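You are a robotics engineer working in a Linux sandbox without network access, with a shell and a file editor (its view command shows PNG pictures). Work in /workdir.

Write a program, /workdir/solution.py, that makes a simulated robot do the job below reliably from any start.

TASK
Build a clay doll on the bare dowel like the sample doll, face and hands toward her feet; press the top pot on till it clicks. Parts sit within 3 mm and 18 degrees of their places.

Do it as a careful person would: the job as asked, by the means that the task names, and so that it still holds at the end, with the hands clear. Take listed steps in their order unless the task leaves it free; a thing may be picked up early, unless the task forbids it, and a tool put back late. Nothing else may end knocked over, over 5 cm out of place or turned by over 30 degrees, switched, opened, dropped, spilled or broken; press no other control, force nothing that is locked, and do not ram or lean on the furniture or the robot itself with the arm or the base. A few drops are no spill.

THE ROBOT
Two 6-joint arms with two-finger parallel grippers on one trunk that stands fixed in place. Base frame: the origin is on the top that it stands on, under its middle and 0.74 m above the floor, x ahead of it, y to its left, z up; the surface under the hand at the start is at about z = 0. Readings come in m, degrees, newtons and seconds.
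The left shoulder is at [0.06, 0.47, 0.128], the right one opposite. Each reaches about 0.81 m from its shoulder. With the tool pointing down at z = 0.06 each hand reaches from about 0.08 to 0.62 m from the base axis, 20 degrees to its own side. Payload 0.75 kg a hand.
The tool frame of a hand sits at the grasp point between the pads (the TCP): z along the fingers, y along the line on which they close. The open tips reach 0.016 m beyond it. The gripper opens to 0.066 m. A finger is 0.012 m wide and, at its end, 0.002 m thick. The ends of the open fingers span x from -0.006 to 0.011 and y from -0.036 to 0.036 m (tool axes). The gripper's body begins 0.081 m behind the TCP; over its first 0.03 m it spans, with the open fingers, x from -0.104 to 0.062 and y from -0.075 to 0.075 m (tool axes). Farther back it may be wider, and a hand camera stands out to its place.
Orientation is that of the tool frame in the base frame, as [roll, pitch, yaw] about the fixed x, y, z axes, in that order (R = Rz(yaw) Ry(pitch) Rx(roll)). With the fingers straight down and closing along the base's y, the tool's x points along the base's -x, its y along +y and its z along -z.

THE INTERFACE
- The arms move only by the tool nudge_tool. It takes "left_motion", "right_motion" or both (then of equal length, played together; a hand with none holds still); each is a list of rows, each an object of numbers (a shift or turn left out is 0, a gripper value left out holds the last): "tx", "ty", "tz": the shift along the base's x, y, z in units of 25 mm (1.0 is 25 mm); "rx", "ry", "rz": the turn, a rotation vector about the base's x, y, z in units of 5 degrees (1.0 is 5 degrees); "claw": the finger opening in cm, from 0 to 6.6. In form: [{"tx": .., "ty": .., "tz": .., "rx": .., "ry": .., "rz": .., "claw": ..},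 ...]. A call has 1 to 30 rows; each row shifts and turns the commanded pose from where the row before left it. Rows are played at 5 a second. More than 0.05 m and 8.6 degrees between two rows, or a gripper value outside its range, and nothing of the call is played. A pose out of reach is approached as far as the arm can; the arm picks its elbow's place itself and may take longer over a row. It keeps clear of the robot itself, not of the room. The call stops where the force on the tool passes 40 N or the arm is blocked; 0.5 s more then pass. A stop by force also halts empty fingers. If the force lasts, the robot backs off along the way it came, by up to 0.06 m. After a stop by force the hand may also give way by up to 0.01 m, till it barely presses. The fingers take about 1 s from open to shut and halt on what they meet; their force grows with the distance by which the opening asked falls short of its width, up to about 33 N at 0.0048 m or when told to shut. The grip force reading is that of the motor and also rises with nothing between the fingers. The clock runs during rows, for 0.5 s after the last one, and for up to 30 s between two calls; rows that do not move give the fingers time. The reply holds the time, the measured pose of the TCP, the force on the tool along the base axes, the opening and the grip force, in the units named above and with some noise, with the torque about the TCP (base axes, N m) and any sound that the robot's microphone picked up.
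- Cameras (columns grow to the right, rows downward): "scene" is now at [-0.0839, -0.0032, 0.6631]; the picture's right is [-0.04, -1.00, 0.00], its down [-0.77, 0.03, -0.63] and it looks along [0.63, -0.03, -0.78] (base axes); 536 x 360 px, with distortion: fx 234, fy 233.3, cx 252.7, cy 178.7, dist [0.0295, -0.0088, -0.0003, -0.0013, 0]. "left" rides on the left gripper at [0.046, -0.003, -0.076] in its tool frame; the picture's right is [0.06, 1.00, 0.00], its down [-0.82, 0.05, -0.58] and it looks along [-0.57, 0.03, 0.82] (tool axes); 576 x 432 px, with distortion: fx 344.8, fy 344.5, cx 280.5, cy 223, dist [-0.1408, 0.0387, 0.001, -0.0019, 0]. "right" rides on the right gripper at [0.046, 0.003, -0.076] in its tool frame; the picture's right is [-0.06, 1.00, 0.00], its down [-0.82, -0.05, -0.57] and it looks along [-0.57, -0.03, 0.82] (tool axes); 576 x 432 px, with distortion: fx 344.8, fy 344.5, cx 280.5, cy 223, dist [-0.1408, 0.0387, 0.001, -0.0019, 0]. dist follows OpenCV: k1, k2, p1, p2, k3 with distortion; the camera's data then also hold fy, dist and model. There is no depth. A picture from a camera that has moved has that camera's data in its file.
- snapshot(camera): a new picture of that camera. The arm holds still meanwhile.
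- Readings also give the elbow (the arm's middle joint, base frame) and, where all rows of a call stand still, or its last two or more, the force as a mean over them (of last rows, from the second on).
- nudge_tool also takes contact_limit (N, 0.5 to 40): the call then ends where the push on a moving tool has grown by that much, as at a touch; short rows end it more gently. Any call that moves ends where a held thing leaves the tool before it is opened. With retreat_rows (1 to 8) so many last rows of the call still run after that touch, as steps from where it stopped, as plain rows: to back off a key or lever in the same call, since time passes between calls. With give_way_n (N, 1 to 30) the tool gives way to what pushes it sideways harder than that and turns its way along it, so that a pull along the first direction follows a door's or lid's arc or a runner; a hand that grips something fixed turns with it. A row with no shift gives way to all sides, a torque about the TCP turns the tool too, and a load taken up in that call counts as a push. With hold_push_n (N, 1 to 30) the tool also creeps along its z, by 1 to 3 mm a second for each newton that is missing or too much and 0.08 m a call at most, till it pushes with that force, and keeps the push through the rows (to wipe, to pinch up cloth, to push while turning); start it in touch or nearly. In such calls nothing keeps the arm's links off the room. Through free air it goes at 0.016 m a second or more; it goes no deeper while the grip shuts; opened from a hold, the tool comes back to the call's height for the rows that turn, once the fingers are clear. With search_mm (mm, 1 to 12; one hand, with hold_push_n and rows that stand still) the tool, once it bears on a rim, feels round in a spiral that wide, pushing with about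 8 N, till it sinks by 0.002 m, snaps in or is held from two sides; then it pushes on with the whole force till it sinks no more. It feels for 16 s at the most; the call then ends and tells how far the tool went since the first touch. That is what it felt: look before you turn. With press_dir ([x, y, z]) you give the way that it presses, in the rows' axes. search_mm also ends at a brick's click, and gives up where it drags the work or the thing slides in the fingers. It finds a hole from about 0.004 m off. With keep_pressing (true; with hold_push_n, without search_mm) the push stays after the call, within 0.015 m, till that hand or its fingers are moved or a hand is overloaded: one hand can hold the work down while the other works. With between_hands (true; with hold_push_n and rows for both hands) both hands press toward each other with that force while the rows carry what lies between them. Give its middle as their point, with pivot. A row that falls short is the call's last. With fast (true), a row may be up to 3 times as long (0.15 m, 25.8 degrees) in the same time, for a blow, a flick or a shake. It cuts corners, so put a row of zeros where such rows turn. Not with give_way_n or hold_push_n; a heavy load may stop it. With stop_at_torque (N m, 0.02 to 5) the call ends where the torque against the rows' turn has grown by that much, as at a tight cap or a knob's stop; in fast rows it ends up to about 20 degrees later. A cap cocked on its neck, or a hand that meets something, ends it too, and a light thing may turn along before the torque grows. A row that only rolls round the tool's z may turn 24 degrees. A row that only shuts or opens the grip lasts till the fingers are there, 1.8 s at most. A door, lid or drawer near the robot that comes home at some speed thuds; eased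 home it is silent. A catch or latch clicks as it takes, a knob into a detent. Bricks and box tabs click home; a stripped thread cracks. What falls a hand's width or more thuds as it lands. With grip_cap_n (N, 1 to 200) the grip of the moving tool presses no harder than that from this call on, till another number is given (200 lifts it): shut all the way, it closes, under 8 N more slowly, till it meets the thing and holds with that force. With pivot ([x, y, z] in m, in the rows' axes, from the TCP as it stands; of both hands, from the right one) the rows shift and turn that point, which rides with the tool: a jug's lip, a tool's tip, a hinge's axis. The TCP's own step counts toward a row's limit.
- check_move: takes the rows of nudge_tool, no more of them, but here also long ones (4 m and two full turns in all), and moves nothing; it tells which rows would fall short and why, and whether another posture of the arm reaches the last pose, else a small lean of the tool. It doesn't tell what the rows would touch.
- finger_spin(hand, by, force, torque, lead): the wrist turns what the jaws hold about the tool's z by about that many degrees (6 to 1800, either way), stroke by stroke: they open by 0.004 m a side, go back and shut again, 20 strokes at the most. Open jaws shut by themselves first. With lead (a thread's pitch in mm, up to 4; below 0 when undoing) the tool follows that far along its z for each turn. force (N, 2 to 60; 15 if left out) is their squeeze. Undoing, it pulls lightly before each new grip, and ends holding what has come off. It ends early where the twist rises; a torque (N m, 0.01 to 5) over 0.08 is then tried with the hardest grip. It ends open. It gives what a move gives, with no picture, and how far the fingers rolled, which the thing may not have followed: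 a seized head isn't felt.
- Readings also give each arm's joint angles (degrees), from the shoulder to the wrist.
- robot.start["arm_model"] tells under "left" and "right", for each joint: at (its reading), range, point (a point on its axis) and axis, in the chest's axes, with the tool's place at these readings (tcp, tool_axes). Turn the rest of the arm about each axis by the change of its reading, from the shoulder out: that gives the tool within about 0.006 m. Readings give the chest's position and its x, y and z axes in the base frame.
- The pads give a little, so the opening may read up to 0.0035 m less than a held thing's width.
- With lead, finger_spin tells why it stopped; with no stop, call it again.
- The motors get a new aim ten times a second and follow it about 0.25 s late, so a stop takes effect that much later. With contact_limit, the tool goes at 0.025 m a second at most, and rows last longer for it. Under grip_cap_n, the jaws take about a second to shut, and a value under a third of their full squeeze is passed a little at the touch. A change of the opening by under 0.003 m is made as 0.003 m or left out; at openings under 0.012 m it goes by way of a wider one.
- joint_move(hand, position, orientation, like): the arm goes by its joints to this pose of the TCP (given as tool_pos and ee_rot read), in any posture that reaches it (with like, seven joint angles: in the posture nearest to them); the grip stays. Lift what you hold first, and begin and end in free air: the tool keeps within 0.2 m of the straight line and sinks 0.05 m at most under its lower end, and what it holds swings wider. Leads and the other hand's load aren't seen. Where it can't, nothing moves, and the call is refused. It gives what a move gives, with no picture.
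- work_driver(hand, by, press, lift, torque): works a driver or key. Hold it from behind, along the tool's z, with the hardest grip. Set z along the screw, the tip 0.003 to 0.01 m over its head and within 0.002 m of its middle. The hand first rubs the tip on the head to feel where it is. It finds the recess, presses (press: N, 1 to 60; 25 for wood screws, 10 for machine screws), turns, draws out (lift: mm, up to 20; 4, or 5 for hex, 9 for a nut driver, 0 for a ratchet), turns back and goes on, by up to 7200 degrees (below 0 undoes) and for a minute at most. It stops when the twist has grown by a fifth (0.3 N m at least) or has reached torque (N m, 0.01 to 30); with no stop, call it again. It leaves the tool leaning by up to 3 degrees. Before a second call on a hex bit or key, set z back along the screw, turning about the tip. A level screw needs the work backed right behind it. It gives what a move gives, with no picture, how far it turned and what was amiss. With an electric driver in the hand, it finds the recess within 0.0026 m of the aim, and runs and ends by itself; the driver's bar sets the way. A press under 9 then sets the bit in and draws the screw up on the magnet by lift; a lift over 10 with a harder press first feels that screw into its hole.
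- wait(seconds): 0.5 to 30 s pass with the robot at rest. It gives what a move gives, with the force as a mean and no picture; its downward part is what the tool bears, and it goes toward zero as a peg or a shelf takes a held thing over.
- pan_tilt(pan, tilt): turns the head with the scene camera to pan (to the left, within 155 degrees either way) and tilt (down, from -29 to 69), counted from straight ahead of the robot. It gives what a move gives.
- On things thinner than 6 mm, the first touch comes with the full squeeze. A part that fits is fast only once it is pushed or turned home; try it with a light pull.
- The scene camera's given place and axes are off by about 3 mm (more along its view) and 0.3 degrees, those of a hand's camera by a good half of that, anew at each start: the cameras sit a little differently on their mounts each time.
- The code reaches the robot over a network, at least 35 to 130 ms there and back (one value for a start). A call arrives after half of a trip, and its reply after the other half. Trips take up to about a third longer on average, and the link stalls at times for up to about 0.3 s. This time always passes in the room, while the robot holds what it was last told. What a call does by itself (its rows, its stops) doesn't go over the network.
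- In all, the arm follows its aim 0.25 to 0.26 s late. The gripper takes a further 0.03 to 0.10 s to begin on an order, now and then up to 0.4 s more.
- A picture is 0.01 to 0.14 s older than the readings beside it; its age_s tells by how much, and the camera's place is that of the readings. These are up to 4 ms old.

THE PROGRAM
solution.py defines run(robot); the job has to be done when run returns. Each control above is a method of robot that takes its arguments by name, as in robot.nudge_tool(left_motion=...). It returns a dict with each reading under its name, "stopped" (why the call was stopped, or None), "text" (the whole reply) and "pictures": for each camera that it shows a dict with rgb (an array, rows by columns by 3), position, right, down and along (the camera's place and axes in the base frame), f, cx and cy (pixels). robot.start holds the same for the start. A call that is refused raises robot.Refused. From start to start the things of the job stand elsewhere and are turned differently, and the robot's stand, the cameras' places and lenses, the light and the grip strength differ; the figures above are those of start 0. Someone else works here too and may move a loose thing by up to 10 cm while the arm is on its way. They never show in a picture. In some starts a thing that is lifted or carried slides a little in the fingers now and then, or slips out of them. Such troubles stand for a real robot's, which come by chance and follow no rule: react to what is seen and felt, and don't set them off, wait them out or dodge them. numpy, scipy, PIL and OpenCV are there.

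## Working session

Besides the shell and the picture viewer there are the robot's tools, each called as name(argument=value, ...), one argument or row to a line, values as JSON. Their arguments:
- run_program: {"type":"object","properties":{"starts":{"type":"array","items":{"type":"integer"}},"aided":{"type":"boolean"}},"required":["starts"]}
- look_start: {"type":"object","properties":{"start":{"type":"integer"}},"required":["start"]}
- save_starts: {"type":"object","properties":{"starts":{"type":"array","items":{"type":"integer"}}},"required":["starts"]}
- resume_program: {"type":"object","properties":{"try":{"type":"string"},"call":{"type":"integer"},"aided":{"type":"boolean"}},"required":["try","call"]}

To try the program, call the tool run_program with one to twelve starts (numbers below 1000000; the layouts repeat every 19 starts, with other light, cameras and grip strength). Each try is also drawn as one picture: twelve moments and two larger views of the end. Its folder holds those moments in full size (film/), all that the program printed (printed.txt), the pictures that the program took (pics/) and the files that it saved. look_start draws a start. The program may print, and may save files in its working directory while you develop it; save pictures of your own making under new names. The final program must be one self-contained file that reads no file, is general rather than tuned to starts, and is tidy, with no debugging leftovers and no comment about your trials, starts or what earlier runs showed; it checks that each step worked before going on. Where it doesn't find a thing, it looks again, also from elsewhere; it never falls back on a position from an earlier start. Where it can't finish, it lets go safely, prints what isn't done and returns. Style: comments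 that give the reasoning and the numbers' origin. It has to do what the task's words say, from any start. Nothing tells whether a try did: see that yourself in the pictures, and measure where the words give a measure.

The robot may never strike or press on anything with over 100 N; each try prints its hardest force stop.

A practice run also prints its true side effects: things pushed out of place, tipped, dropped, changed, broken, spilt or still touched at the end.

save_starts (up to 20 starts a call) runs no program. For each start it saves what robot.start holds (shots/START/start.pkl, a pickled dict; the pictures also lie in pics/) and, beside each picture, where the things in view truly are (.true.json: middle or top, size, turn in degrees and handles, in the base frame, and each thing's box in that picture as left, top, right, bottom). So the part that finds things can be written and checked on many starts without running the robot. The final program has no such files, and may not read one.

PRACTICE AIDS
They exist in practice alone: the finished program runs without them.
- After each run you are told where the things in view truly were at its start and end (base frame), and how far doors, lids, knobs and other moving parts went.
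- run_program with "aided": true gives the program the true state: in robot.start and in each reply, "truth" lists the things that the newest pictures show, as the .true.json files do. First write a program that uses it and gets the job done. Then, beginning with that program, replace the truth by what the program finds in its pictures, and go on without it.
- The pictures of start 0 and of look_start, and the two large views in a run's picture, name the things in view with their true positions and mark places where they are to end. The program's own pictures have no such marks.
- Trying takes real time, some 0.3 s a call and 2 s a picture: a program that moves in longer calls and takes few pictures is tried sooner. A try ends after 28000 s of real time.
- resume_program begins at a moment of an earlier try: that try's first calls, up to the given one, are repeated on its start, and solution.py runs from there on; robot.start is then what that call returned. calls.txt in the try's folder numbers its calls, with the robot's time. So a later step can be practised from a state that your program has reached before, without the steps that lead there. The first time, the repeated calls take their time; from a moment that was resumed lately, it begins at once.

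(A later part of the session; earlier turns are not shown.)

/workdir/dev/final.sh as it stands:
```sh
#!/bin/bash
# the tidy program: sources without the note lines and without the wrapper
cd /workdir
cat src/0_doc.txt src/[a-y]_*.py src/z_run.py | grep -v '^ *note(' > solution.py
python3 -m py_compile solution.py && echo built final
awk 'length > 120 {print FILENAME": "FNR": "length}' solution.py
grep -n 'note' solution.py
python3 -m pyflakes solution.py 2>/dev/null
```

```bash
cd /workdir && dev/final.sh; python3 dev/unused.py; wc solution.py; cat src/c_vision.py
```

```text
built final
  2002  13991 107135 solution.py


# ------------------------------------------------------------------------------------ vision
# Hue and its spread (degrees) and the saturation from which a colour counts, read from pictures
# that were balanced on the grey board.  The bare table has hue 36 and saturation 0.22.
HUES = {"red": (358, 9, 0.30), "orange": (19, 5, 0.55), "tan": (28, 5, 0.34), "wood": (35, 5, 0.24),
        "gold": (43, 5, 0.32), "yellow": (49, 6, 0.58), "green": (130, 22, 0.26), "teal": (182, 16, 0.26),
        "purple": (270, 22, 0.22), "warm": (32, 10, 0.26)}        # "warm" only has to stand out from white
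SWELL = 0.3                                             # pixels


def ramp(x, start, end):
    return np.clip((x - start) / (end - start), 0, 1)


def likeness(hsv, colour):
    """How well each pixel fits a named colour, from 0 to 1."""
    hue, saturation, value = hsv[..., 0], hsv[..., 1], hsv[..., 2]
    if colour == "black":
        return ramp(value, 0.6, 0.3)
    if colour == "grey":
        return ramp(saturation, 0.18, 0.08) * ramp(value, 0.3, 0.5)
    if colour == "white":
        return ramp(saturation, 0.24, 0.14) * ramp(value, 0.6, 1.6)
    if colour == "skin":                    # warm light makes dark things look tan, too
        return likeness(hsv, "tan") * ramp(value, 0.4, 0.7)
    if colour == "skin or hair":
        return np.maximum(likeness(hsv, "tan"), likeness(hsv, "black"))
    middle, spread, least = HUES[colour]
    off = (hue - middle + 180) % 360 - 180
    return np.exp(-0.5 * (off / spread) ** 2) * ramp(saturation, least - 0.08, least + 0.08)


class View:
    """One undistorted picture, the pose of its camera and the things that stood before it."""

    def __init__(self, picture, tint):
        height, width = picture["rgb"].shape[:2]
        self.f = picture["f"]
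        self.size = np.array([width + 80, height + 60])         # room for the straightened corners
        self.middle = np.array([picture["cx"] + 40, picture["cy"] + 30])
        lens = np.array([[self.f, 0, picture["cx"]], [0, picture.get("fy", self.f), picture["cy"]], [0, 0, 1]])
        ideal = np.array([[self.f, 0, self.middle[0]], [0, self.f, self.middle[1]], [0, 0, 1]])
        u, v = cv2.initUndistortRectifyMap(lens, np.array(picture.get("dist", np.zeros(5))), None, ideal,
                                           tuple(self.size), cv2.CV_32FC1)
        self.inside = (u > 2) & (u < width - 3) & (v > 2) & (v < height - 3)
        self.inside[[0, -1]] = self.inside[:, [0, -1]] = False
        smooth = cv2.GaussianBlur(picture["rgb"].astype(np.float32), (0, 0), 0.6)
        self.rgb = cv2.remap(smooth, u, v, cv2.INTER_CUBIC, borderMode=cv2.BORDER_REPLICATE).clip(1, None)
        self.balance(tint)
        self.told = pose_of(picture["position"], Rotation.from_matrix(
            np.transpose([picture[axis] for axis in ("right", "down", "along")])).as_matrix())
        self.arm, self.q, self.hand, self.things = None, None, None, []
        self.slack, self.give = np.zeros(6), leeway(3, 3, 0.3, 0.3)    # the scene camera's stated error

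    def balance(self, tint):
        self.rgb /= np.float32(tint)
        self.hsv = cv2.cvtColor(self.rgb, cv2.COLOR_RGB2HSV)

    @property
    def pose(self):
        return moved(self.arm.tool_at(self.q) @ self.arm.mount if self.arm else self.told, self.slack)

    def pixels(self, local):
        return self.middle + self.f * local[..., :2] / np.maximum(local[..., 2:], 1e-3)

    def project(self, points):
        return self.pixels(apply(inv(self.pose), points))

    def lookup(self, image, uv, outside):
        u, v = np.moveaxis(np.clip(np.round(uv), 0, self.size - 1).astype(int), -1, 0)
        return np.where(self.inside[v, u], image[v, u], outside)

    def paint(self, things):
        """Draw the things from far to near, and the camera's own fingers over them.

        Returns, for each pixel, the index of the piece that shows there (-1: none), and for each
        piece (thing, piece, corners of its outline in the thing's frame, the same in the camera's).
        """
        to_camera, found = inv(self.pose), []
        placed = [(thing, to_camera @ thing.pose) for thing in things]
        if self.hand and self.hand not in things:
            placed.append((self.hand, inv(self.arm.mount)))
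        for thing, T in placed:
            for piece in thing.pieces:
                centre = T[:3, :3] @ piece.centre + T[:3, 3]
                local = apply(T, piece.points)
                facing = piece.normals is None or (piece.normals @ T[:3, :3].T * local).sum(1) < 0
                ahead = np.flatnonzero((local[:, 2] > 0.01) & facing)
                uv = self.pixels(local[ahead]).astype(np.float32)
                if len(uv) < 3 or (uv.max(0) < 0).any() or (uv.min(0) > self.size).any():
                    continue
                hull = ahead[cv2.convexHull(uv, returnPoints=False)[:, 0]]
                behind = 40 * MM * (piece in BASE)      # a base lies under its feet, even those on its far side
                distance = {"board": np.inf, "fingers": 0}.get(thing.name, norm(centre) + behind)
                found.append((distance, (thing, piece, piece.points[hull], local[hull])))
        drawn = [entry for _, entry in sorted(found, key=lambda pair: -pair[0])]
        index = np.full(self.inside.shape, -1, np.int16)
        for k, (_, _, _, local) in enumerate(drawn):
            cv2.fillConvexPoly(index, np.round(self.pixels(local) * 8).astype(np.int32), k, shift=3)
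        return index, drawn

    def outline(self, index, drawn, k):
        """Points spaced along the visible outline of piece k: model point, pixel, outward normal."""
        thing, piece, corners, local = drawn[k]
        uv = self.pixels(local)
        sides = np.roll(uv, -1, 0) - uv
        lengths = norm(sides, axis=1) + 1e-9
        run = np.r_[0, np.cumsum(lengths)]
        along = np.arange(1.5, run[-1], np.clip(run[-1] / 60, 3, 7))
        a = np.searchsorted(run, along) - 1
        b, t = (a + 1) % len(uv), ((along - run[a]) / lengths[a])[:, None]
        at, normal = uv[a] + t * sides[a], sides[a, ::-1] * [1, -1] / lengths[a, None]
        t = t * local[a, 2:] / (t * local[a, 2:] + (1 - t) * local[b, 2:])      # perspective
        beyond = self.lookup(index, at + 3 * normal, k + 1)
        shows = (self.lookup(index, at - 1.2 * normal, -1) == k) & (beyond <= k)
        if piece.normals is None:           # solids of one colour run into each other without an edge
            alike = [j for j, (owner, p, _, _) in enumerate(drawn) if owner is thing and p.colour == piece.colour]
            shows &= ~np.isin(beyond, alike)
        return (corners[a] + t * (corners[b] - corners[a]))[shows], at[shows], normal[shows]

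    def find_edges(self, at, normal, colour, reach):
        """Look along each normal for the sharpest change, preferring one at which `colour` ends.

        Returns the offsets in pixels and a weight for each (0: no edge there).
        """
        s = np.arange(-reach - 2.5, reach + 2.6, 0.5)
        grid = (at[:, None] + normal[:, None] * s[:, None]).astype(np.float32)
        rgb = cv2.remap(self.rgb, grid[..., 0], grid[..., 1], cv2.INTER_LINEAR, borderMode=cv2.BORDER_REPLICATE)
        like = likeness(cv2.cvtColor(rgb, cv2.COLOR_RGB2HSV), colour)
        ending = np.clip(like[:, :-10] + like[:, 2:-8] - like[:, 8:-2] - like[:, 10:], 0, 2) / 2
        change = norm(rgb[:, 2:] - rgb[:, :-2], axis=2) / (rgb.mean((1, 2))[:, None] + 0.2)
        before, here, after, s = change[:, 3:-5], change[:, 4:-4], change[:, 5:-3], s[5:-5]
        merit = np.sqrt(here) * (ending + 0.2) * np.exp(-0.5 * (s / reach) ** 2)
        merit *= (here >= before) & (here > after) & (here > 0.03)
        best = np.arange(len(at)), merit.argmax(1)
        vertex = 0.25 * (before - after)[best] / np.minimum((before - 2 * here + after)[best], -1e-6)
        weight = (merit[best] > 0) * ramp(here[best], 0.02, 0.12) * (0.4 + 0.6 * ramp(ending[best], 0, 0.5))
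        return s[best[1]] + np.clip(vertex, -0.5, 0.5), weight

    def turn_onto(self, things):
        """Turn the camera, by up to 9 degrees, so that the things' bold colours lie where they show."""
        angles = np.arange(-9, 9.1, 0.5) * DEG
        turns = Rotation.from_rotvec(np.stack(np.meshgrid(angles, angles, angles[::3]), -1).reshape(-1, 3))
        score = 0
        for colour in ("red", "yellow", "teal", "purple", "orange", "green"):
            marks = [apply(t.pose, p.centre[None])[0] for t in things for p in t.pieces
                     if p.colour == colour and p.normals is None and np.ptp(p.points[:, 2]) > 8 * MM]
            blurred = cv2.GaussianBlur(likeness(self.hsv, colour), (0, 0), 10)
            local = apply(inv(self.pose), np.array(marks)) @ turns.as_matrix()
            score = score + self.lookup(blurred, self.pixels(local), 0).sum(1)
        self.slack = self.slack + np.r_[0, 0, 0, self.pose[:3, :3] @ turns[int(np.argmax(score))].as_rotvec()]

    def in_hand(self):
        """The same picture described in the tool frame; the fingers hide nothing that lies between them."""
        view = copy(self)
        view.arm, view.hand, view.told, view.things = None, None, self.arm.mount, []
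        view.slack, view.give = np.zeros(6), np.full(6, 1e-6)
        return view

    def sightings(self, wanted, reach):
        """Edges of the wanted things: for each, rows of model point, plane through the camera, weight."""
        index, drawn = self.paint(self.things)
        rows = {}
        for k, (thing, piece, _, _) in enumerate(drawn):
            if thing in wanted:
                points, at, normal = self.outline(index, drawn, k)
                if len(points):
                    offset, weight = self.find_edges(at, normal, piece.colour, reach)
                    plane = np.c_[normal, -(((at - self.middle) * normal).sum(1) + offset) / self.f]
                    rows.setdefault(thing, []).append(np.c_[points, plane, weight])
        return {thing: np.vstack(found) for thing, found in rows.items()}


def misfit(view, camera, thing, rows):
    """Distances in pixels from model points to their edges, and their gradients in space."""
    points = apply(thing.pose, rows[:, :3])
    rays = points - camera[:3, 3]
    gradient = rows[:, 3:6] @ camera[:3, :3].T * (view.f / (rays @ camera[:3, 2]))[:, None]
    error = (gradient * rays).sum(1)
    return error, gradient - np.outer(error / (rays @ camera[:3, 2]), camera[:3, 2]), points


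def adjust(views, things, reaches, arm=None):
    """Move the things, the cameras (within their slack) and an arm's errors till the outlines fit.

    Edges are sought within each of `reaches` pixels in turn.  The fit is Gauss-Newton with Cauchy
    weights, so that shadows, glare and whatever hides a thing count for little.  Returns for each
    thing the share of its outline that lies within a pixel of an edge.
    """
    column = {key: 6 * k for k, key in enumerate(things + views)}
    last = 6 * len(column)
    give = np.concatenate([key.give for key in column] + ([ARM_GIVE] if arm else []))
    for reach in reaches:
        seen = [(view, view.sightings(things, reach)) for view in views]
        for scale in (reach / 2, reach / 3, reach / 4):
            state = np.concatenate([step_to(t.home, t.pose) for t in things] + [v.slack for v in views]
                                   + ([arm.errors] if arm else []))
            hessian, slope = np.diag(give ** -2.0), state / give ** 2
            tally = {thing: np.array([0, 1e-9]) for thing in things}
            for view, found in seen:
                camera, with_arm = view.pose, arm is not None and view.arm is arm
                sway = arm.camera_sway(view.q) if with_arm else None
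                for thing, rows in found.items():
                    error, gradient, points = misfit(view, camera, thing, rows)
                    tally[thing] += np.sum((np.abs(error) < 1) & (rows[:, 6] > 0.2)), len(rows)
                    by_camera = -np.c_[gradient, np.cross(points - camera[:3, 3], gradient)]
                    J = np.c_[gradient, np.cross(points - thing.pose[:3, 3], gradient), by_camera]
                    used = np.r_[column[thing]:column[thing] + 6, column[view]:column[view] + 6]
                    if with_arm:
                        J, used = np.c_[J, by_camera @ sway], np.r_[used, last:len(give)]
                    # Edges are good to half a pixel, but neighbours err alike: at most 40 count in full.
                    weight = rows[:, 6] / (1 + (error / scale) ** 2) * min(1, 40 / len(rows)) / 0.5 ** 2
                    # Blur and shading swell or shrink a whole outline, which must not pass for distance.
                    common, firmness = J.T @ weight, weight.sum() + 1 / SWELL ** 2
                    hessian[np.ix_(used, used)] += J.T @ (J * weight[:, None]) - np.outer(common, common) / firmness
                    slope[used] += J.T @ (weight * error) - common * (weight @ error) / firmness
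            step = -np.linalg.solve(hessian, slope)
            for thing in things:
                thing.pose = moved(thing.pose, step[column[thing]:][:6])
            for view in views:
                view.slack = view.slack + step[column[view]:][:6]
            if arm:
                arm.errors = arm.errors + step[last:]
    return {thing: good / count for thing, (good, count) in tally.items()}


# --------------------------------------------------------------------------------- detection
GRID = np.stack(np.meshgrid(np.arange(-0.2, 0.7, 0.003), np.arange(-0.55, 0.55, 0.003)), -1).reshape(-1, 2)


def spot_scores(view, colour, points, radius, hidden=None):
    """For each point: how much better a blob of that radius there fits the colour than its surroundings.

    NaN where the point is out of the picture or mostly hidden.
    """
    shows = np.float32(view.inside if hidden is None else view.inside & ~hidden)
    sums = cv2.integral(np.dstack([likeness(view.hsv, colour) * shows, shows]), sdepth=cv2.CV_64F)
    local = apply(inv(view.pose), points)
    uv, size = view.pixels(local) + 0.5, view.f * radius / np.maximum(local[:, 2:], 0.03)

    def box(half):
        (u0, v0), (u1, v1) = (np.clip(np.round(uv + s * half), 0, view.size).astype(int).T for s in (-1, 1))
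        return sums[v1, u1] - sums[v0, u1] - sums[v1, u0] + sums[v0, u0]

    inner = box(0.8 * size)
    outer = box(1.7 * size) - box(1.15 * size)
    score = inner[:, 0] / (inner[:, 1] + 1) - outer[:, 0] / (outer[:, 1] + 1)
    return np.where(inner[:, 1] > 0.5 * (1.6 * size[:, 0]) ** 2, score, np.nan)


def find_board(view):
    """The board's pose: the rectangle of its size beyond whose four sides the colour turns warmer.

    Only the local contrast of wood and grey counts, since daylight and lamps tint the bench unevenly.
    """
    cell, best = 0.005, (-np.inf, None)
    steps = np.arange(-110, 111) * cell
    plan = np.dstack([*np.meshgrid(steps, steps, indexing="ij"), np.zeros((221, 221))])
    warmth = cv2.GaussianBlur(np.log(view.rgb[..., 0] / view.rgb[..., 2]), (0, 0), 1)
    width, length = np.round(BOARD[:2] / cell).astype(int)
    for yaw in np.arange(-90, 90, 1) * DEG:
        frame = shift(0.3, 0, BOARD[2]) @ turn(2, yaw)
        flat, score = view.lookup(warmth, view.project(apply(frame, plan)), np.nan), 0
        for axis, half, side in ((0, width // 2, (length, 1)), (1, length // 2, (1, width))):
            rise = np.nan_to_num(np.roll(flat, -2, axis) - np.roll(flat, 2, axis)).clip(-0.25, 0.25)
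            rise = cv2.blur(rise, side) * max(side) ** 0.5
            score += (np.roll(rise, -half, axis) - np.roll(rise, half, axis)) * (norm(plan, axis=-1) < 0.22)
        if score.max() > best[0]:
            best = score.max(), frame @ shift(*plan.reshape(-1, 3)[score.argmax()]) @ shift(0, 0, -BOARD[2])
    return best[1]


def median_colour(view, points, hidden=None):
    uv = view.project(points)
    shows = view.lookup(view.inside if hidden is None else ~hidden, uv, False)
    u, v = np.round(uv[shows]).astype(int).T
    return np.median(view.rgb[v, u], 0) if len(u) > 20 else None
```

run_program(
  starts=[124,125,126,127,128,129,130,131,132,133,134,135],
)

```text
start 124: the program ran to its end; ended at 887 s after 570 calls; force stops 0; side effects: none; picture: runs/038_start124/film.png
truly, at the start (base frame, m): doll skirt middle [0.525, 0.081, 0.017], turned 115.0 degrees; doll frill middle [0.35, 0.13, 0.023], turned -156.0 degrees; doll bodice middle [0.211, -0.113, 0.018], turned 97.0 degrees; doll necklace middle [0.433, 0.008, 0.014], turned 108.0 degrees; doll head middle [0.443, -0.085, 0.027], turned 0.0 degrees; pot pad middle [0.437, 0.115, 0.014], turned -135.0 degrees; large water pot middle [0.365, -0.076, 0.025], turned 29.0 degrees; small water pot middle [0.502, -0.267, 0.013], turned -81.0 degrees; sample doll middle [0.338, 0.265, 0.122], turned 90.0 degrees; doll stand middle [0.335, 0.03, 0.115], turned 90.0 degrees; narrow project board middle [0.375, 0.03, 0.005], turned 90.0 degrees
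truly, at the end (base frame, m): doll skirt middle [0.336, 0.029, 0.042], turned 61.0 degrees; doll frill middle [0.336, 0.029, 0.073], turned -167.0 degrees; doll bodice middle [0.342, 0.03, 0.105], turned 92.0 degrees; doll head middle [0.329, 0.03, 0.15], turned 88.0 degrees; pot pad middle [0.336, 0.029, 0.172], turned 138.0 degrees; large water pot middle [0.336, 0.029, 0.193], turned -49.0 degrees; small water pot middle [0.336, 0.029, 0.222], turned -18.0 degrees; sample doll middle [0.338, 0.265, 0.122], turned 90.0 degrees
The doll is built, and the top pot has clicked.

start 125: the program ran to its end; ended at 844 s after 545 calls; force stops 0; side effects: none; picture: runs/038_start125/film.png
truly, at the start (base frame, m): doll skirt middle [0.37, -0.029, 0.017], turned -58.0 degrees; doll frill middle [0.295, 0.111, 0.023], turned -170.0 degrees; doll bodice middle [0.306, -0.222, 0.027], turned -1.0 degrees; doll necklace middle [0.275, -0.07, 0.014], turned 90.0 degrees; doll head middle [0.294, 0.216, 0.027], turned -90.0 degrees; pot pad middle [0.08, 0.047, 0.005], turned 6.0 degrees; large water pot middle [0.215, -0.069, 0.025], turned 36.0 degrees; small water pot middle [0.313, -0.116, 0.022], turned -90.0 degrees; sample doll middle [0.188, 0.265, 0.122], turned 90.0 degrees; narrow project board middle [0.225, 0.03, 0.005], turned 90.0 degrees; doll stand middle [0.185, 0.03, 0.115], turned 90.0 degrees
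truly, at the end (base frame, m): doll skirt middle [0.185, 0.032, 0.042], turned -31.0 degrees; doll frill middle [0.185, 0.032, 0.073], turned 180.0 degrees; doll bodice middle [0.191, 0.032, 0.105], turned 89.0 degrees; doll head middle [0.179, 0.033, 0.15], turned 83.0 degrees; pot pad middle [0.185, 0.033, 0.172], turned 42.0 degrees; large water pot middle [0.185, 0.032, 0.193], turned 93.0 degrees; small water pot middle [0.185, 0.032, 0.222], turned 66.0 degrees; sample doll middle [0.188, 0.265, 0.122], turned 90.0 degrees
The doll is built, and the top pot has clicked.

start 126: the program ran to its end; ended at 754 s after 487 calls; force stops 0; side effects: none; picture: runs/038_start126/film.png
truly, at the start (base frame, m): doll skirt middle [0.372, -0.257, 0.017], turned -21.0 degrees; doll frill middle [0.201, 0.066, 0.023], turned 65.0 degrees; doll bodice middle [0.145, -0.266, 0.027], turned -113.0 degrees; doll necklace middle [0.106, -0.059, 0.005], turned 113.0 degrees; doll head middle [0.306, -0.059, 0.027], turned 135.0 degrees; pot pad middle [0.246, -0.215, 0.014], turned -32.0 degrees; large water pot middle [0.164, -0.16, 0.025], turned 33.0 degrees; small water pot middle [0.131, -0.357, 0.022], turned -106.0 degrees; sample doll middle [0.188, 0.165, 0.122], turned 90.0 degrees
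truly, at the end (base frame, m): doll skirt middle [0.178, -0.072, 0.042], turned -22.0 degrees; doll frill middle [0.178, -0.072, 0.073], turned -39.0 degrees; doll bodice middle [0.184, -0.072, 0.105], turned 91.0 degrees; doll head middle [0.171, -0.072, 0.15], turned 97.0 degrees; large water pot middle [0.178, -0.071, 0.193], turned 4.0 degrees; small water pot middle [0.178, -0.071, 0.222], turned 113.0 degrees; sample doll middle [0.187, 0.165, 0.122], turned 90.0 degrees
The doll is built, and the top pot has clicked.

start 127: the program ran to its end; ended at 771 s after 494 calls; force stops 0; side effects: none; picture: runs/038_start127/film.png
truly, at the start (base frame, m): doll skirt middle [0.161, -0.16, 0.022], turned -74.0 degrees; doll frill middle [0.418, -0.036, 0.014], turned 33.0 degrees; doll bodice middle [0.36, -0.321, 0.027], turned -33.0 degrees; doll necklace middle [0.158, -0.088, 0.005], turned 50.0 degrees; doll head middle [0.43, 0.155, 0.018], turned 3.0 degrees; pot pad middle [0.418, -0.154, 0.005], turned 114.0 degrees; large water pot middle [0.268, -0.109, 0.025], turned 146.0 degrees; small water pot middle [0.089, -0.213, 0.013], turned 136.0 degrees; doll stand middle [0.235, -0.02, 0.115], turned 90.0 degrees; narrow project board middle [0.275, -0.02, 0.005], turned 90.0 degrees; sample doll middle [0.238, 0.215, 0.122], turned 90.0 degrees
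truly, at the end (base frame, m): doll skirt middle [0.234, -0.019, 0.042], turned 168.0 degrees; doll frill middle [0.234, -0.02, 0.073], turned -33.0 degrees; doll bodice middle [0.24, -0.02, 0.105], turned 89.0 degrees; doll head middle [0.227, -0.02, 0.15], turned 91.0 degrees; large water pot middle [0.234, -0.019, 0.193], turned 59.0 degrees; small water pot middle [0.234, -0.02, 0.222], turned -8.0 degrees; sample doll middle [0.237, 0.215, 0.122], turned 90.0 degrees
Trying again, since the frill is no longer where it was.
The doll is built, and the top pot has clicked.

start 128: the program ran to its end; ended at 823 s after 557 calls; force stops 0; side effects: none; picture: runs/038_start128/film.png
truly, at the start (base frame, m): doll skirt middle [0.459, -0.239, 0.017], turned 105.0 degrees; doll frill middle [0.413, 0.102, 0.023], turned -152.0 degrees; doll bodice middle [0.475, -0.111, 0.018], turned -101.0 degrees; doll necklace middle [0.401, 0.009, 0.014], turned -77.0 degrees; doll head middle [0.219, 0.131, 0.018], turned -100.0 degrees; pot pad middle [0.285, -0.183, 0.014], turned -97.0 degrees; large water pot middle [0.212, -0.13, 0.019], turned 124.0 degrees; small water pot middle [0.465, -0.02, 0.013], turned -165.0 degrees; sample doll middle [0.288, 0.215, 0.122], turned 90.0 degrees; doll stand middle [0.285, -0.02, 0.115], turned 90.0 degrees; narrow project board middle [0.325, -0.02, 0.005], turned 90.0 degrees
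truly, at the end (base frame, m): doll skirt middle [0.289, -0.024, 0.042], turned -30.0 degrees; doll frill middle [0.288, -0.024, 0.073], turned -68.0 degrees; doll bodice middle [0.295, -0.023, 0.105], turned 95.0 degrees; doll necklace middle [0.289, -0.023, 0.127], turned -133.0 degrees; doll head middle [0.282, -0.023, 0.15], turned 87.0 degrees; pot pad middle [0.288, -0.024, 0.172], turned 134.0 degrees; large water pot middle [0.289, -0.024, 0.193], turned 46.0 degrees; small water pot middle [0.288, -0.024, 0.222], turned -130.0 degrees; sample doll middle [0.288, 0.215, 0.122], turned 90.0 degrees
The doll is built, and the top pot has clicked.

start 129: the program ran to its end; ended at 856 s after 590 calls; force stops 0; side effects: none; picture: runs/038_start129/film.png
truly, at the start (base frame, m): doll skirt middle [0.256, -0.163, 0.026], turned 72.0 degrees; doll frill middle [0.168, -0.03, 0.014], turned 171.0 degrees; doll bodice middle [0.345, -0.187, 0.027], turned -69.0 degrees; doll necklace middle [0.377, -0.032, 0.014], turned 78.0 degrees; doll head middle [0.463, 0.101, 0.018], turned -48.0 degrees; pot pad middle [0.454, -0.125, 0.005], turned 111.0 degrees; large water pot middle [0.28, -0.07, 0.025], turned 90.0 degrees; small water pot middle [0.483, 0.006, 0.013], turned 97.0 degrees; doll stand middle [0.285, 0.03, 0.115], turned 90.0 degrees; narrow project board middle [0.325, 0.03, 0.005], turned 90.0 degrees; sample doll middle [0.288, 0.265, 0.122], turned 90.0 degrees
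truly, at the end (base frame, m): doll skirt middle [0.286, 0.031, 0.042], turned 97.0 degrees; doll frill middle [0.287, 0.031, 0.073], turned 153.0 degrees; doll bodice middle [0.293, 0.031, 0.105], turned 92.0 degrees; doll head middle [0.28, 0.031, 0.15], turned 87.0 degrees; large water pot middle [0.287, 0.031, 0.193], turned 123.0 degrees; small water pot middle [0.286, 0.031, 0.222], turned 158.0 degrees; sample doll middle [0.287, 0.265, 0.122], turned 90.0 degrees
The doll is built, and the top pot has clicked.

start 130: the program ran to its end; ended at 800 s after 532 calls; force stops 0; side effects: none; picture: runs/038_start130/film.png
truly, at the start (base frame, m): doll skirt middle [0.18, -0.15, 0.026], turned 90.0 degrees; doll frill middle [0.326, -0.085, 0.022], turned -158.0 degrees; doll bodice middle [0.365, -0.289, 0.018], turned -59.0 degrees; doll necklace middle [0.305, 0.062, 0.014], turned 78.0 degrees; doll head middle [0.143, 0.136, 0.027], turned 14.0 degrees; pot pad middle [0.066, -0.228, 0.005], turned -164.0 degrees; large water pot middle [0.18, -0.07, 0.025], turned 90.0 degrees; small water pot middle [0.379, -0.188, 0.013], turned -22.0 degrees; doll stand middle [0.185, 0.03, 0.115], turned 90.0 degrees; narrow project board middle [0.225, 0.03, 0.005], turned 90.0 degrees; sample doll middle [0.187, 0.265, 0.122], turned 90.0 degrees
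truly, at the end (base frame, m): doll skirt middle [0.179, 0.031, 0.042], turned -129.0 degrees; doll frill middle [0.179, 0.031, 0.073], turned -44.0 degrees; doll bodice middle [0.186, 0.031, 0.105], turned 96.0 degrees; doll necklace middle [0.179, 0.031, 0.127], turned 65.0 degrees; doll head middle [0.173, 0.031, 0.15], turned 90.0 degrees; large water pot middle [0.18, 0.031, 0.193], turned 149.0 degrees; small water pot middle [0.18, 0.031, 0.222], turned -110.0 degrees; sample doll middle [0.187, 0.265, 0.122], turned 90.0 degrees
The doll is built, and the top pot has clicked.

start 131: the program ran to its end; ended at 775 s after 517 calls; force stops 0; side effects: none; picture: runs/038_start131/film.png
truly, at the start (base frame, m): doll skirt middle [0.442, -0.148, 0.022], turned 47.0 degrees; doll frill middle [0.353, 0.123, 0.023], turned -149.0 degrees; doll bodice middle [0.281, -0.2, 0.027], turned -35.0 degrees; doll necklace middle [0.331, -0.106, 0.014], turned -2.0 degrees; doll head middle [0.47, 0.097, 0.018], turned 34.0 degrees; pot pad middle [0.092, -0.12, 0.005], turned 86.0 degrees; large water pot middle [0.397, -0.045, 0.025], turned -87.0 degrees; small water pot middle [0.469, -0.04, 0.013], turned 113.0 degrees; sample doll middle [0.288, 0.215, 0.122], turned 90.0 degrees; doll stand middle [0.285, -0.02, 0.115], turned 90.0 degrees; narrow project board middle [0.325, -0.02, 0.005], turned 90.0 degrees
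truly, at the end (base frame, m): doll skirt middle [0.286, -0.022, 0.042], turned 56.0 degrees; doll frill middle [0.286, -0.023, 0.073], turned 130.0 degrees; doll bodice middle [0.292, -0.023, 0.105], turned 90.0 degrees; doll necklace middle [0.286, -0.022, 0.127], turned -29.0 degrees; doll head middle [0.28, -0.023, 0.15], turned 90.0 degrees; pot pad middle [0.286, -0.023, 0.172], turned -47.0 degrees; large water pot middle [0.286, -0.022, 0.193], turned -108.0 degrees; small water pot middle [0.286, -0.022, 0.222], turned 178.0 degrees; sample doll middle [0.287, 0.215, 0.122], turned 90.0 degrees
The doll is built, and the top pot has clicked.

start 132: the program ran to its end; ended at 832 s after 522 calls; force stops 0; side effects: none; picture: runs/038_start132/film.png
truly, at the start (base frame, m): doll skirt middle [0.365, -0.207, 0.017], turned 171.0 degrees; doll frill middle [0.164, 0.092, 0.023], turned -41.0 degrees; doll bodice middle [0.14, -0.303, 0.027], turned -40.0 degrees; doll necklace middle [0.283, 0.011, 0.014], turned -99.0 degrees; doll head middle [0.047, -0.111, 0.018], turned -87.0 degrees; pot pad middle [0.386, -0.051, 0.005], turned -118.0 degrees; large water pot middle [0.219, -0.113, 0.025], turned 164.0 degrees; small water pot middle [0.365, -0.108, 0.013], turned -105.0 degrees; sample doll middle [0.188, 0.215, 0.122], turned 90.0 degrees
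truly, at the end (base frame, m): doll skirt middle [0.185, -0.022, 0.042], turned 39.0 degrees; doll frill middle [0.185, -0.021, 0.073], turned -69.0 degrees; doll bodice middle [0.192, -0.022, 0.105], turned 89.0 degrees; doll head middle [0.179, -0.021, 0.15], turned 89.0 degrees; pot pad middle [0.185, -0.021, 0.172], turned 12.0 degrees; large water pot middle [0.185, -0.021, 0.193], turned 74.0 degrees; small water pot middle [0.185, -0.021, 0.222], turned -33.0 degrees; sample doll middle [0.188, 0.215, 0.122], turned 90.0 degrees
The doll is built, and the top pot has clicked.

start 133: the program ran to its end; ended at 943 s after 586 calls; force stops 0; side effects: none; picture: runs/038_start133/film.png
truly, at the start (base frame, m): doll skirt middle [0.274, -0.205, 0.025], turned -47.0 degrees; doll frill middle [0.297, 0.135, 0.023], turned 88.0 degrees; doll bodice middle [0.517, 0.035, 0.018], turned -155.0 degrees; doll necklace middle [0.425, -0.07, 0.014], turned 90.0 degrees; doll head middle [0.515, -0.067, 0.018], turned 49.0 degrees; pot pad middle [0.4, 0.136, 0.014], turned 106.0 degrees; large water pot middle [0.315, -0.06, 0.025], turned 28.0 degrees; small water pot middle [0.526, -0.17, 0.013], turned 158.0 degrees; sample doll middle [0.338, 0.265, 0.122], turned 90.0 degrees; doll stand middle [0.335, 0.03, 0.115], turned 90.0 degrees; narrow project board middle [0.375, 0.03, 0.005], turned 90.0 degrees
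truly, at the end (base frame, m): doll skirt middle [0.336, 0.029, 0.042], turned 132.0 degrees; doll frill middle [0.336, 0.03, 0.073], turned 79.0 degrees; doll bodice middle [0.342, 0.031, 0.105], turned 95.0 degrees; doll head middle [0.329, 0.03, 0.15], turned 88.0 degrees; pot pad middle [0.336, 0.03, 0.172], turned -162.0 degrees; large water pot middle [0.336, 0.03, 0.193], turned 1.0 degrees; small water pot middle [0.336, 0.03, 0.222], turned -73.0 degrees; sample doll middle [0.338, 0.265, 0.122], turned 90.0 degrees
Trying again, since the fingers missed the pad.
The doll is built, and the top pot has clicked.

start 134: the program ran to its end; ended at 834 s after 543 calls; force stops 0; side effects: none; picture: runs/038_start134/film.png
truly, at the start (base frame, m): doll skirt middle [0.397, -0.115, 0.022], turned 69.0 degrees; doll frill middle [0.357, 0.232, 0.023], turned 121.0 degrees; doll bodice middle [0.365, -0.199, 0.027], turned 116.0 degrees; doll necklace middle [0.155, 0.007, 0.005], turned -85.0 degrees; doll head middle [0.262, 0.128, 0.027], turned 33.0 degrees; pot pad middle [0.405, 0.042, 0.005], turned -69.0 degrees; large water pot middle [0.343, 0.008, 0.025], turned -77.0 degrees; small water pot middle [0.086, -0.277, 0.013], turned -113.0 degrees; sample doll middle [0.238, 0.265, 0.122], turned 90.0 degrees; doll stand middle [0.235, 0.03, 0.115], turned 90.0 degrees; narrow project board middle [0.275, 0.03, 0.005], turned 90.0 degrees
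truly, at the end (base frame, m): doll skirt middle [0.238, 0.029, 0.042], turned 111.0 degrees; doll frill middle [0.237, 0.029, 0.073], turned -104.0 degrees; doll bodice middle [0.244, 0.029, 0.105], turned 90.0 degrees; doll head middle [0.23, 0.029, 0.15], turned 90.0 degrees; large water pot middle [0.237, 0.03, 0.193], turned -95.0 degrees; small water pot middle [0.237, 0.03, 0.222], turned 141.0 degrees; sample doll middle [0.238, 0.265, 0.122], turned 90.0 degrees
The doll is built, and the top pot has clicked.

start 135: the program ran to its end; ended at 781 s after 502 calls; force stops 0; side effects: none; picture: runs/038_start135/film.png
truly, at the start (base frame, m): doll skirt middle [0.132, -0.267, 0.017], turned -162.0 degrees; doll frill middle [0.102, 0.063, 0.014], turned 169.0 degrees; doll bodice middle [0.401, -0.351, 0.018], turned -42.0 degrees; doll necklace middle [0.349, -0.025, 0.014], turned 78.0 degrees; doll head middle [0.115, -0.026, 0.018], turned -1.0 degrees; pot pad middle [0.355, -0.199, 0.014], turned 176.0 degrees; large water pot middle [0.23, -0.17, 0.025], turned 90.0 degrees; small water pot middle [0.123, -0.143, 0.013], turned 33.0 degrees; sample doll middle [0.238, 0.165, 0.122], turned 90.0 degrees
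truly, at the end (base frame, m): doll skirt middle [0.233, -0.073, 0.042], turned -149.0 degrees; doll frill middle [0.233, -0.073, 0.073], turned -164.0 degrees; doll bodice middle [0.239, -0.073, 0.105], turned 95.0 degrees; doll head middle [0.227, -0.074, 0.15], turned 91.0 degrees; pot pad middle [0.233, -0.073, 0.172], turned 63.0 degrees; large water pot middle [0.233, -0.073, 0.193], turned 133.0 degrees; small water pot middle [0.233, -0.073, 0.222], turned 123.0 degrees; sample doll middle [0.237, 0.165, 0.122], turned 90.0 degrees
The doll is built, and the top pot has clicked.
```

```bash
cd /workdir && cat > dev/ends.py <<'E'
import cv2, glob, numpy as np, sys
ims=[]
for run in sorted(glob.glob('runs/%s_start*'%sys.argv[1])):
    fs=sorted(glob.glob(run+'/pics/*_right.png'),key=lambda f:int(f.split('/')[-1].split('_')[0]))
    for f in (fs[-2],fs[-1]):
        im=cv2.imread(f)[::-1,::-1][:,110:470].copy(); im=cv2.resize(im,None,fx=.9,fy=.9); cv2.putText(im,run[-3:],(5,22),0,0.8,(0,0,255),2); ims.append(im)
while len(ims)%6: ims.append(np.zeros_like(ims[0]))
cv2.imwrite('/tmp/a.png',np.vstack([np.hstack(ims[i:i+6]) for i in range(0,len(ims),6)]))
E
python3 dev/ends.py 038; ls runs/038_start133 | head; cat runs/038_start133/printed.txt
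```

```text
calls.txt
film
film.png
pics
printed.txt
solution.py
Trying again, since the fingers missed the pad.
The doll is built, and the top pot has clicked.
```

View /tmp/a.png

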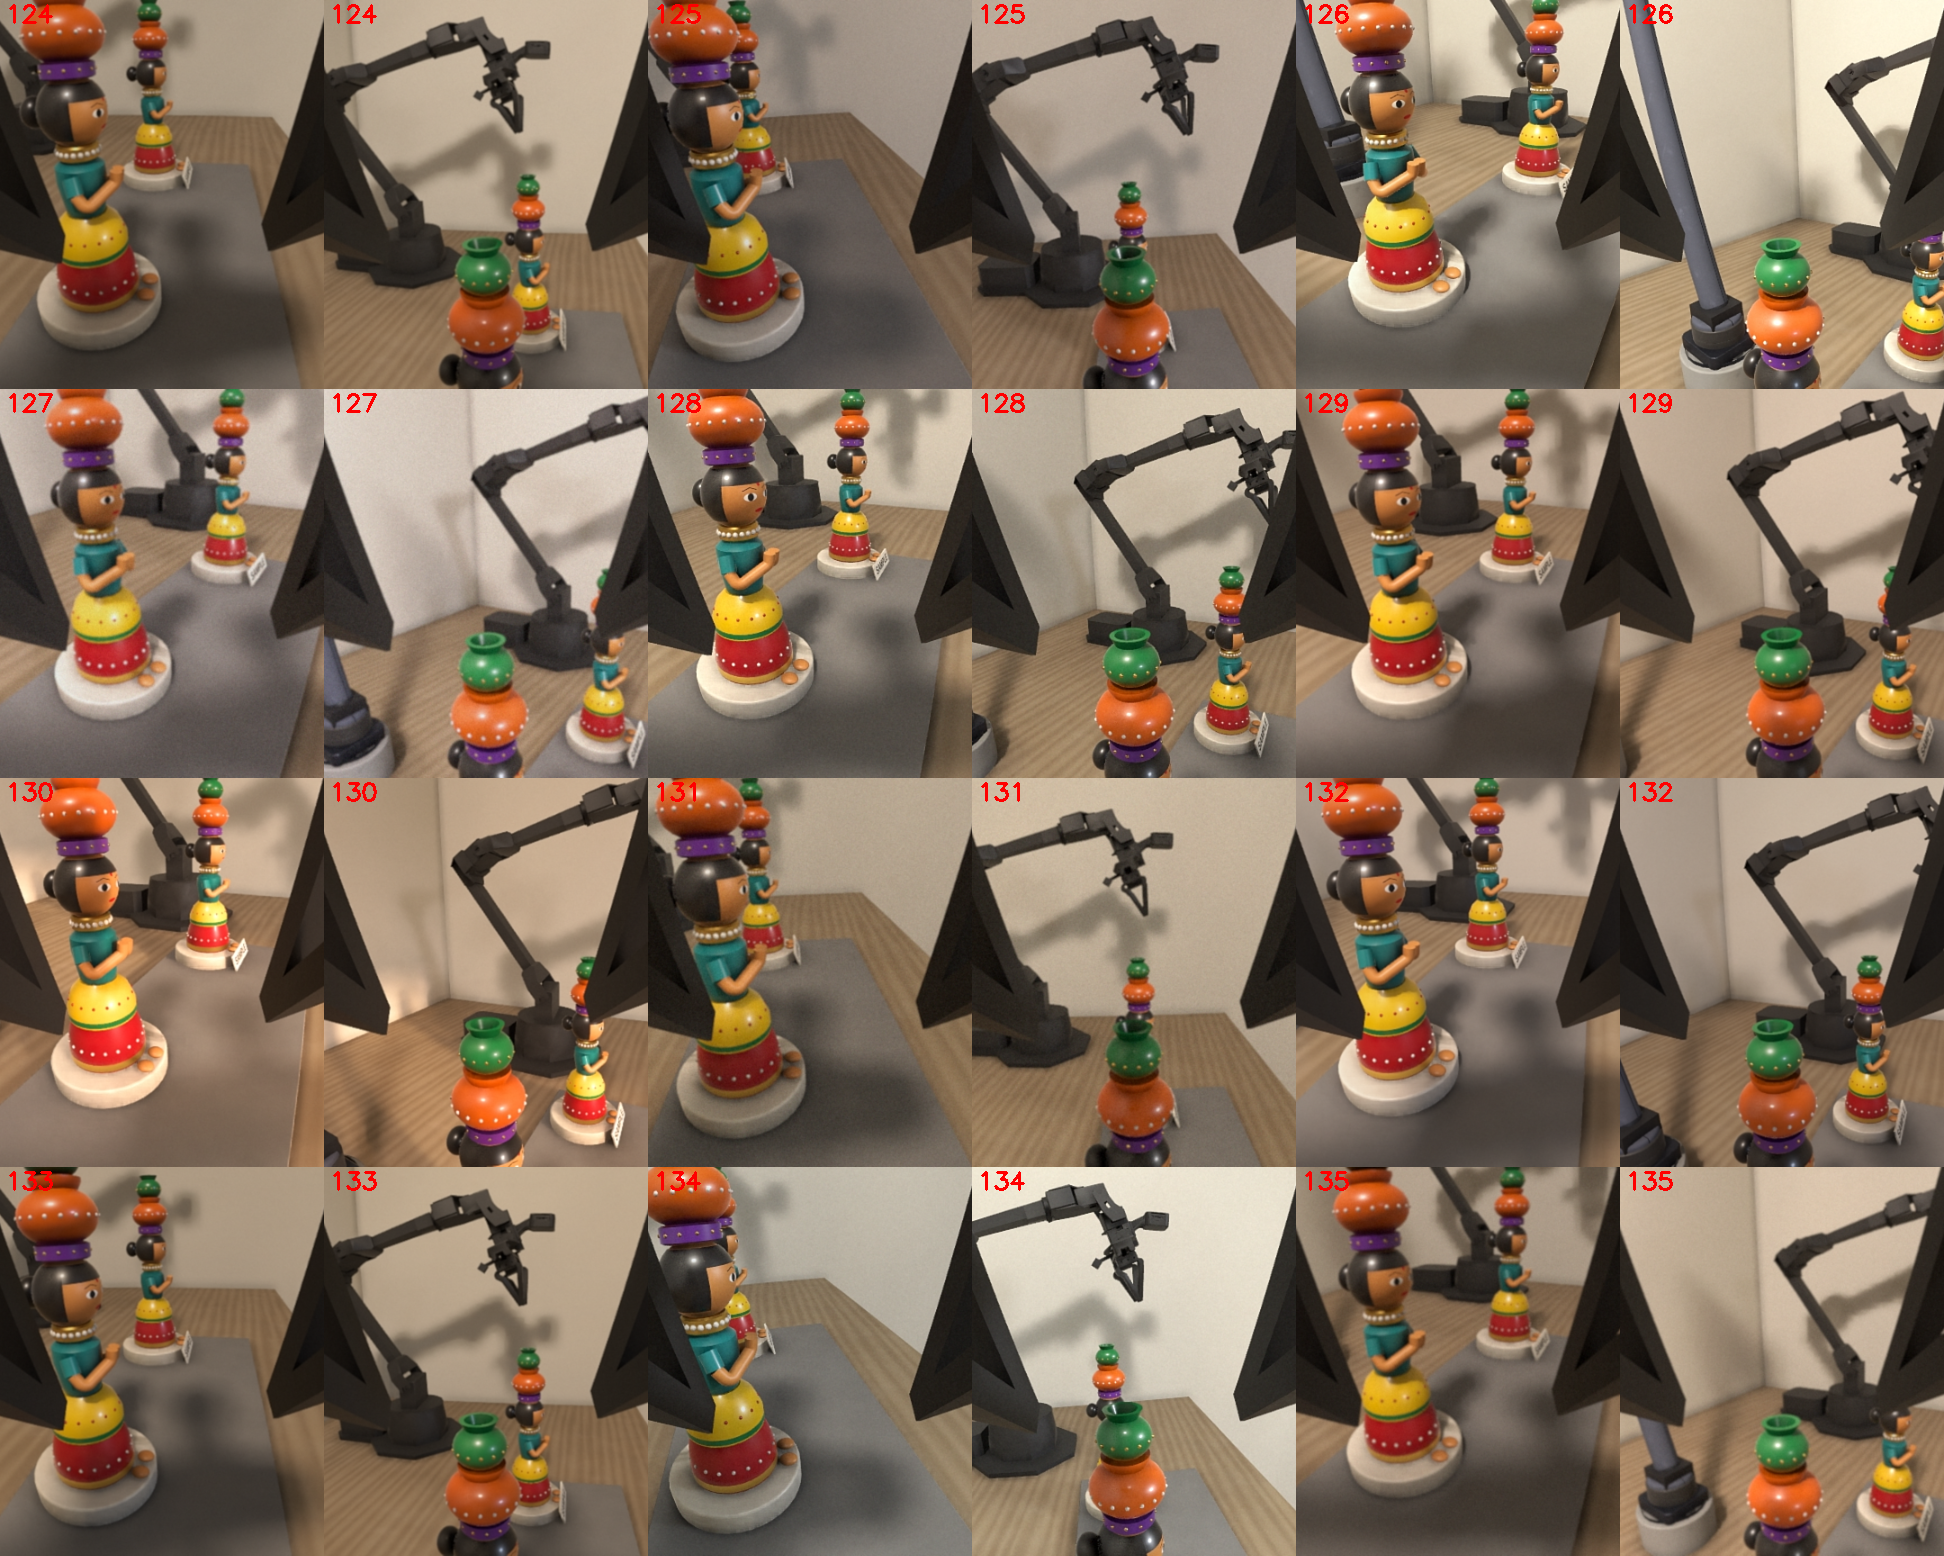

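```bash
cd /workdir && python3 - <<'E'
import cv2, glob, numpy as np
fs=sorted(glob.glob('runs/038_start133/pics/*.png'),key=lambda f:int(f.split('/')[-1].split('_')[0]))
print(len(fs))
# find pictures with a large purple blob
L=[]
for i,f in enumerate(fs):
    im=cv2.imread(f); h=cv2.cvtColor(im,cv2.COLOR_BGR2HSV); m=((h[...,0]>122)&(h[...,0]<150)&(h[...,1]>90)&(h[...,2]>40)).sum()
    L.append(m)
print([(i,f.split('/')[-1][:-4],m) for i,(f,m) in enumerate(zip(fs,L)) if m>700])
E
```

```text
167
[(1, '000_left', np.int64(831)), (5, '013_right', np.int64(912)), (9, '023_right', np.int64(730)), (11, '028_right', np.int64(893)), (12, '031_right', np.int64(1214)), (29, '101_left', np.int64(784)), (32, '108_left', np.int64(933)), (39, '129_right', np.int64(730)), (50, '178_right', np.int64(1288)), (69, '263_right', np.int64(888)), (78, '289_right', np.int64(760)), (86, '324_right', np.int64(943)), (101, '374_right', np.int64(811)), (103, '377_right', np.int64(1367)), (104, '380_left', np.int64(2115)), (105, '382_left', np.int64(2779)), (106, '385_left', np.int64(3107)), (107, '387_left', np.int64(3990)), (111, '405_left', np.int64(2116)), (112, '408_left', np.int64(2783)), (113, '410_left', np.int64(2598)), (114, '417_left', np.int64(3399)), (115, '420_left', np.int64(2256)), (116, '423_left', np.int64(2100)), (117, '425_left', np.int64(2204)), (118, '428_left', np.int64(2156)), (119, '436_left', np.int64(1977)), (120, '438_left', np.int64(1924)), (123, '452_right', np.int64(1003)), (134, '487_right', np.int64(1072)), (135, '489_right', np.int64(1221)), (136, '491_right', np.int64(1350)), (137, '493_right', np.int64(1293)), (138, '495_right', np.int64(1323)), (139, '497_right', np.int64(1355)), (140, '499_right', np.int64(1241)), (141, '501_right', np.int64(1363)), (142, '507_right',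 np.int64(1100)), (144, '511_right', np.int64(1649)), (146, '552_right', np.int64(871)), (161, '610_right', np.int64(991)), (165, '633_right', np.int64(896))]
```

```bash
cd /workdir && python3 - <<'E'
import cv2, glob, numpy as np
fs=sorted(glob.glob('runs/038_start133/pics/*.png'),key=lambda f:int(f.split('/')[-1].split('_')[0]))
ims=[]
for f in fs[102:114]:
    im=cv2.imread(f); im=im if 'scene' in f else im[::-1,::-1]
    im=cv2.resize(im,(480,360)); cv2.putText(im,f.split('/')[-1],(5,20),0,0.7,(0,0,255),2); ims.append(im)
cv2.imwrite('/tmp/a.png',np.vstack([np.hstack(ims[i:i+4]) for i in range(0,len(ims),4)]))
E
```

```text
(no output)
```

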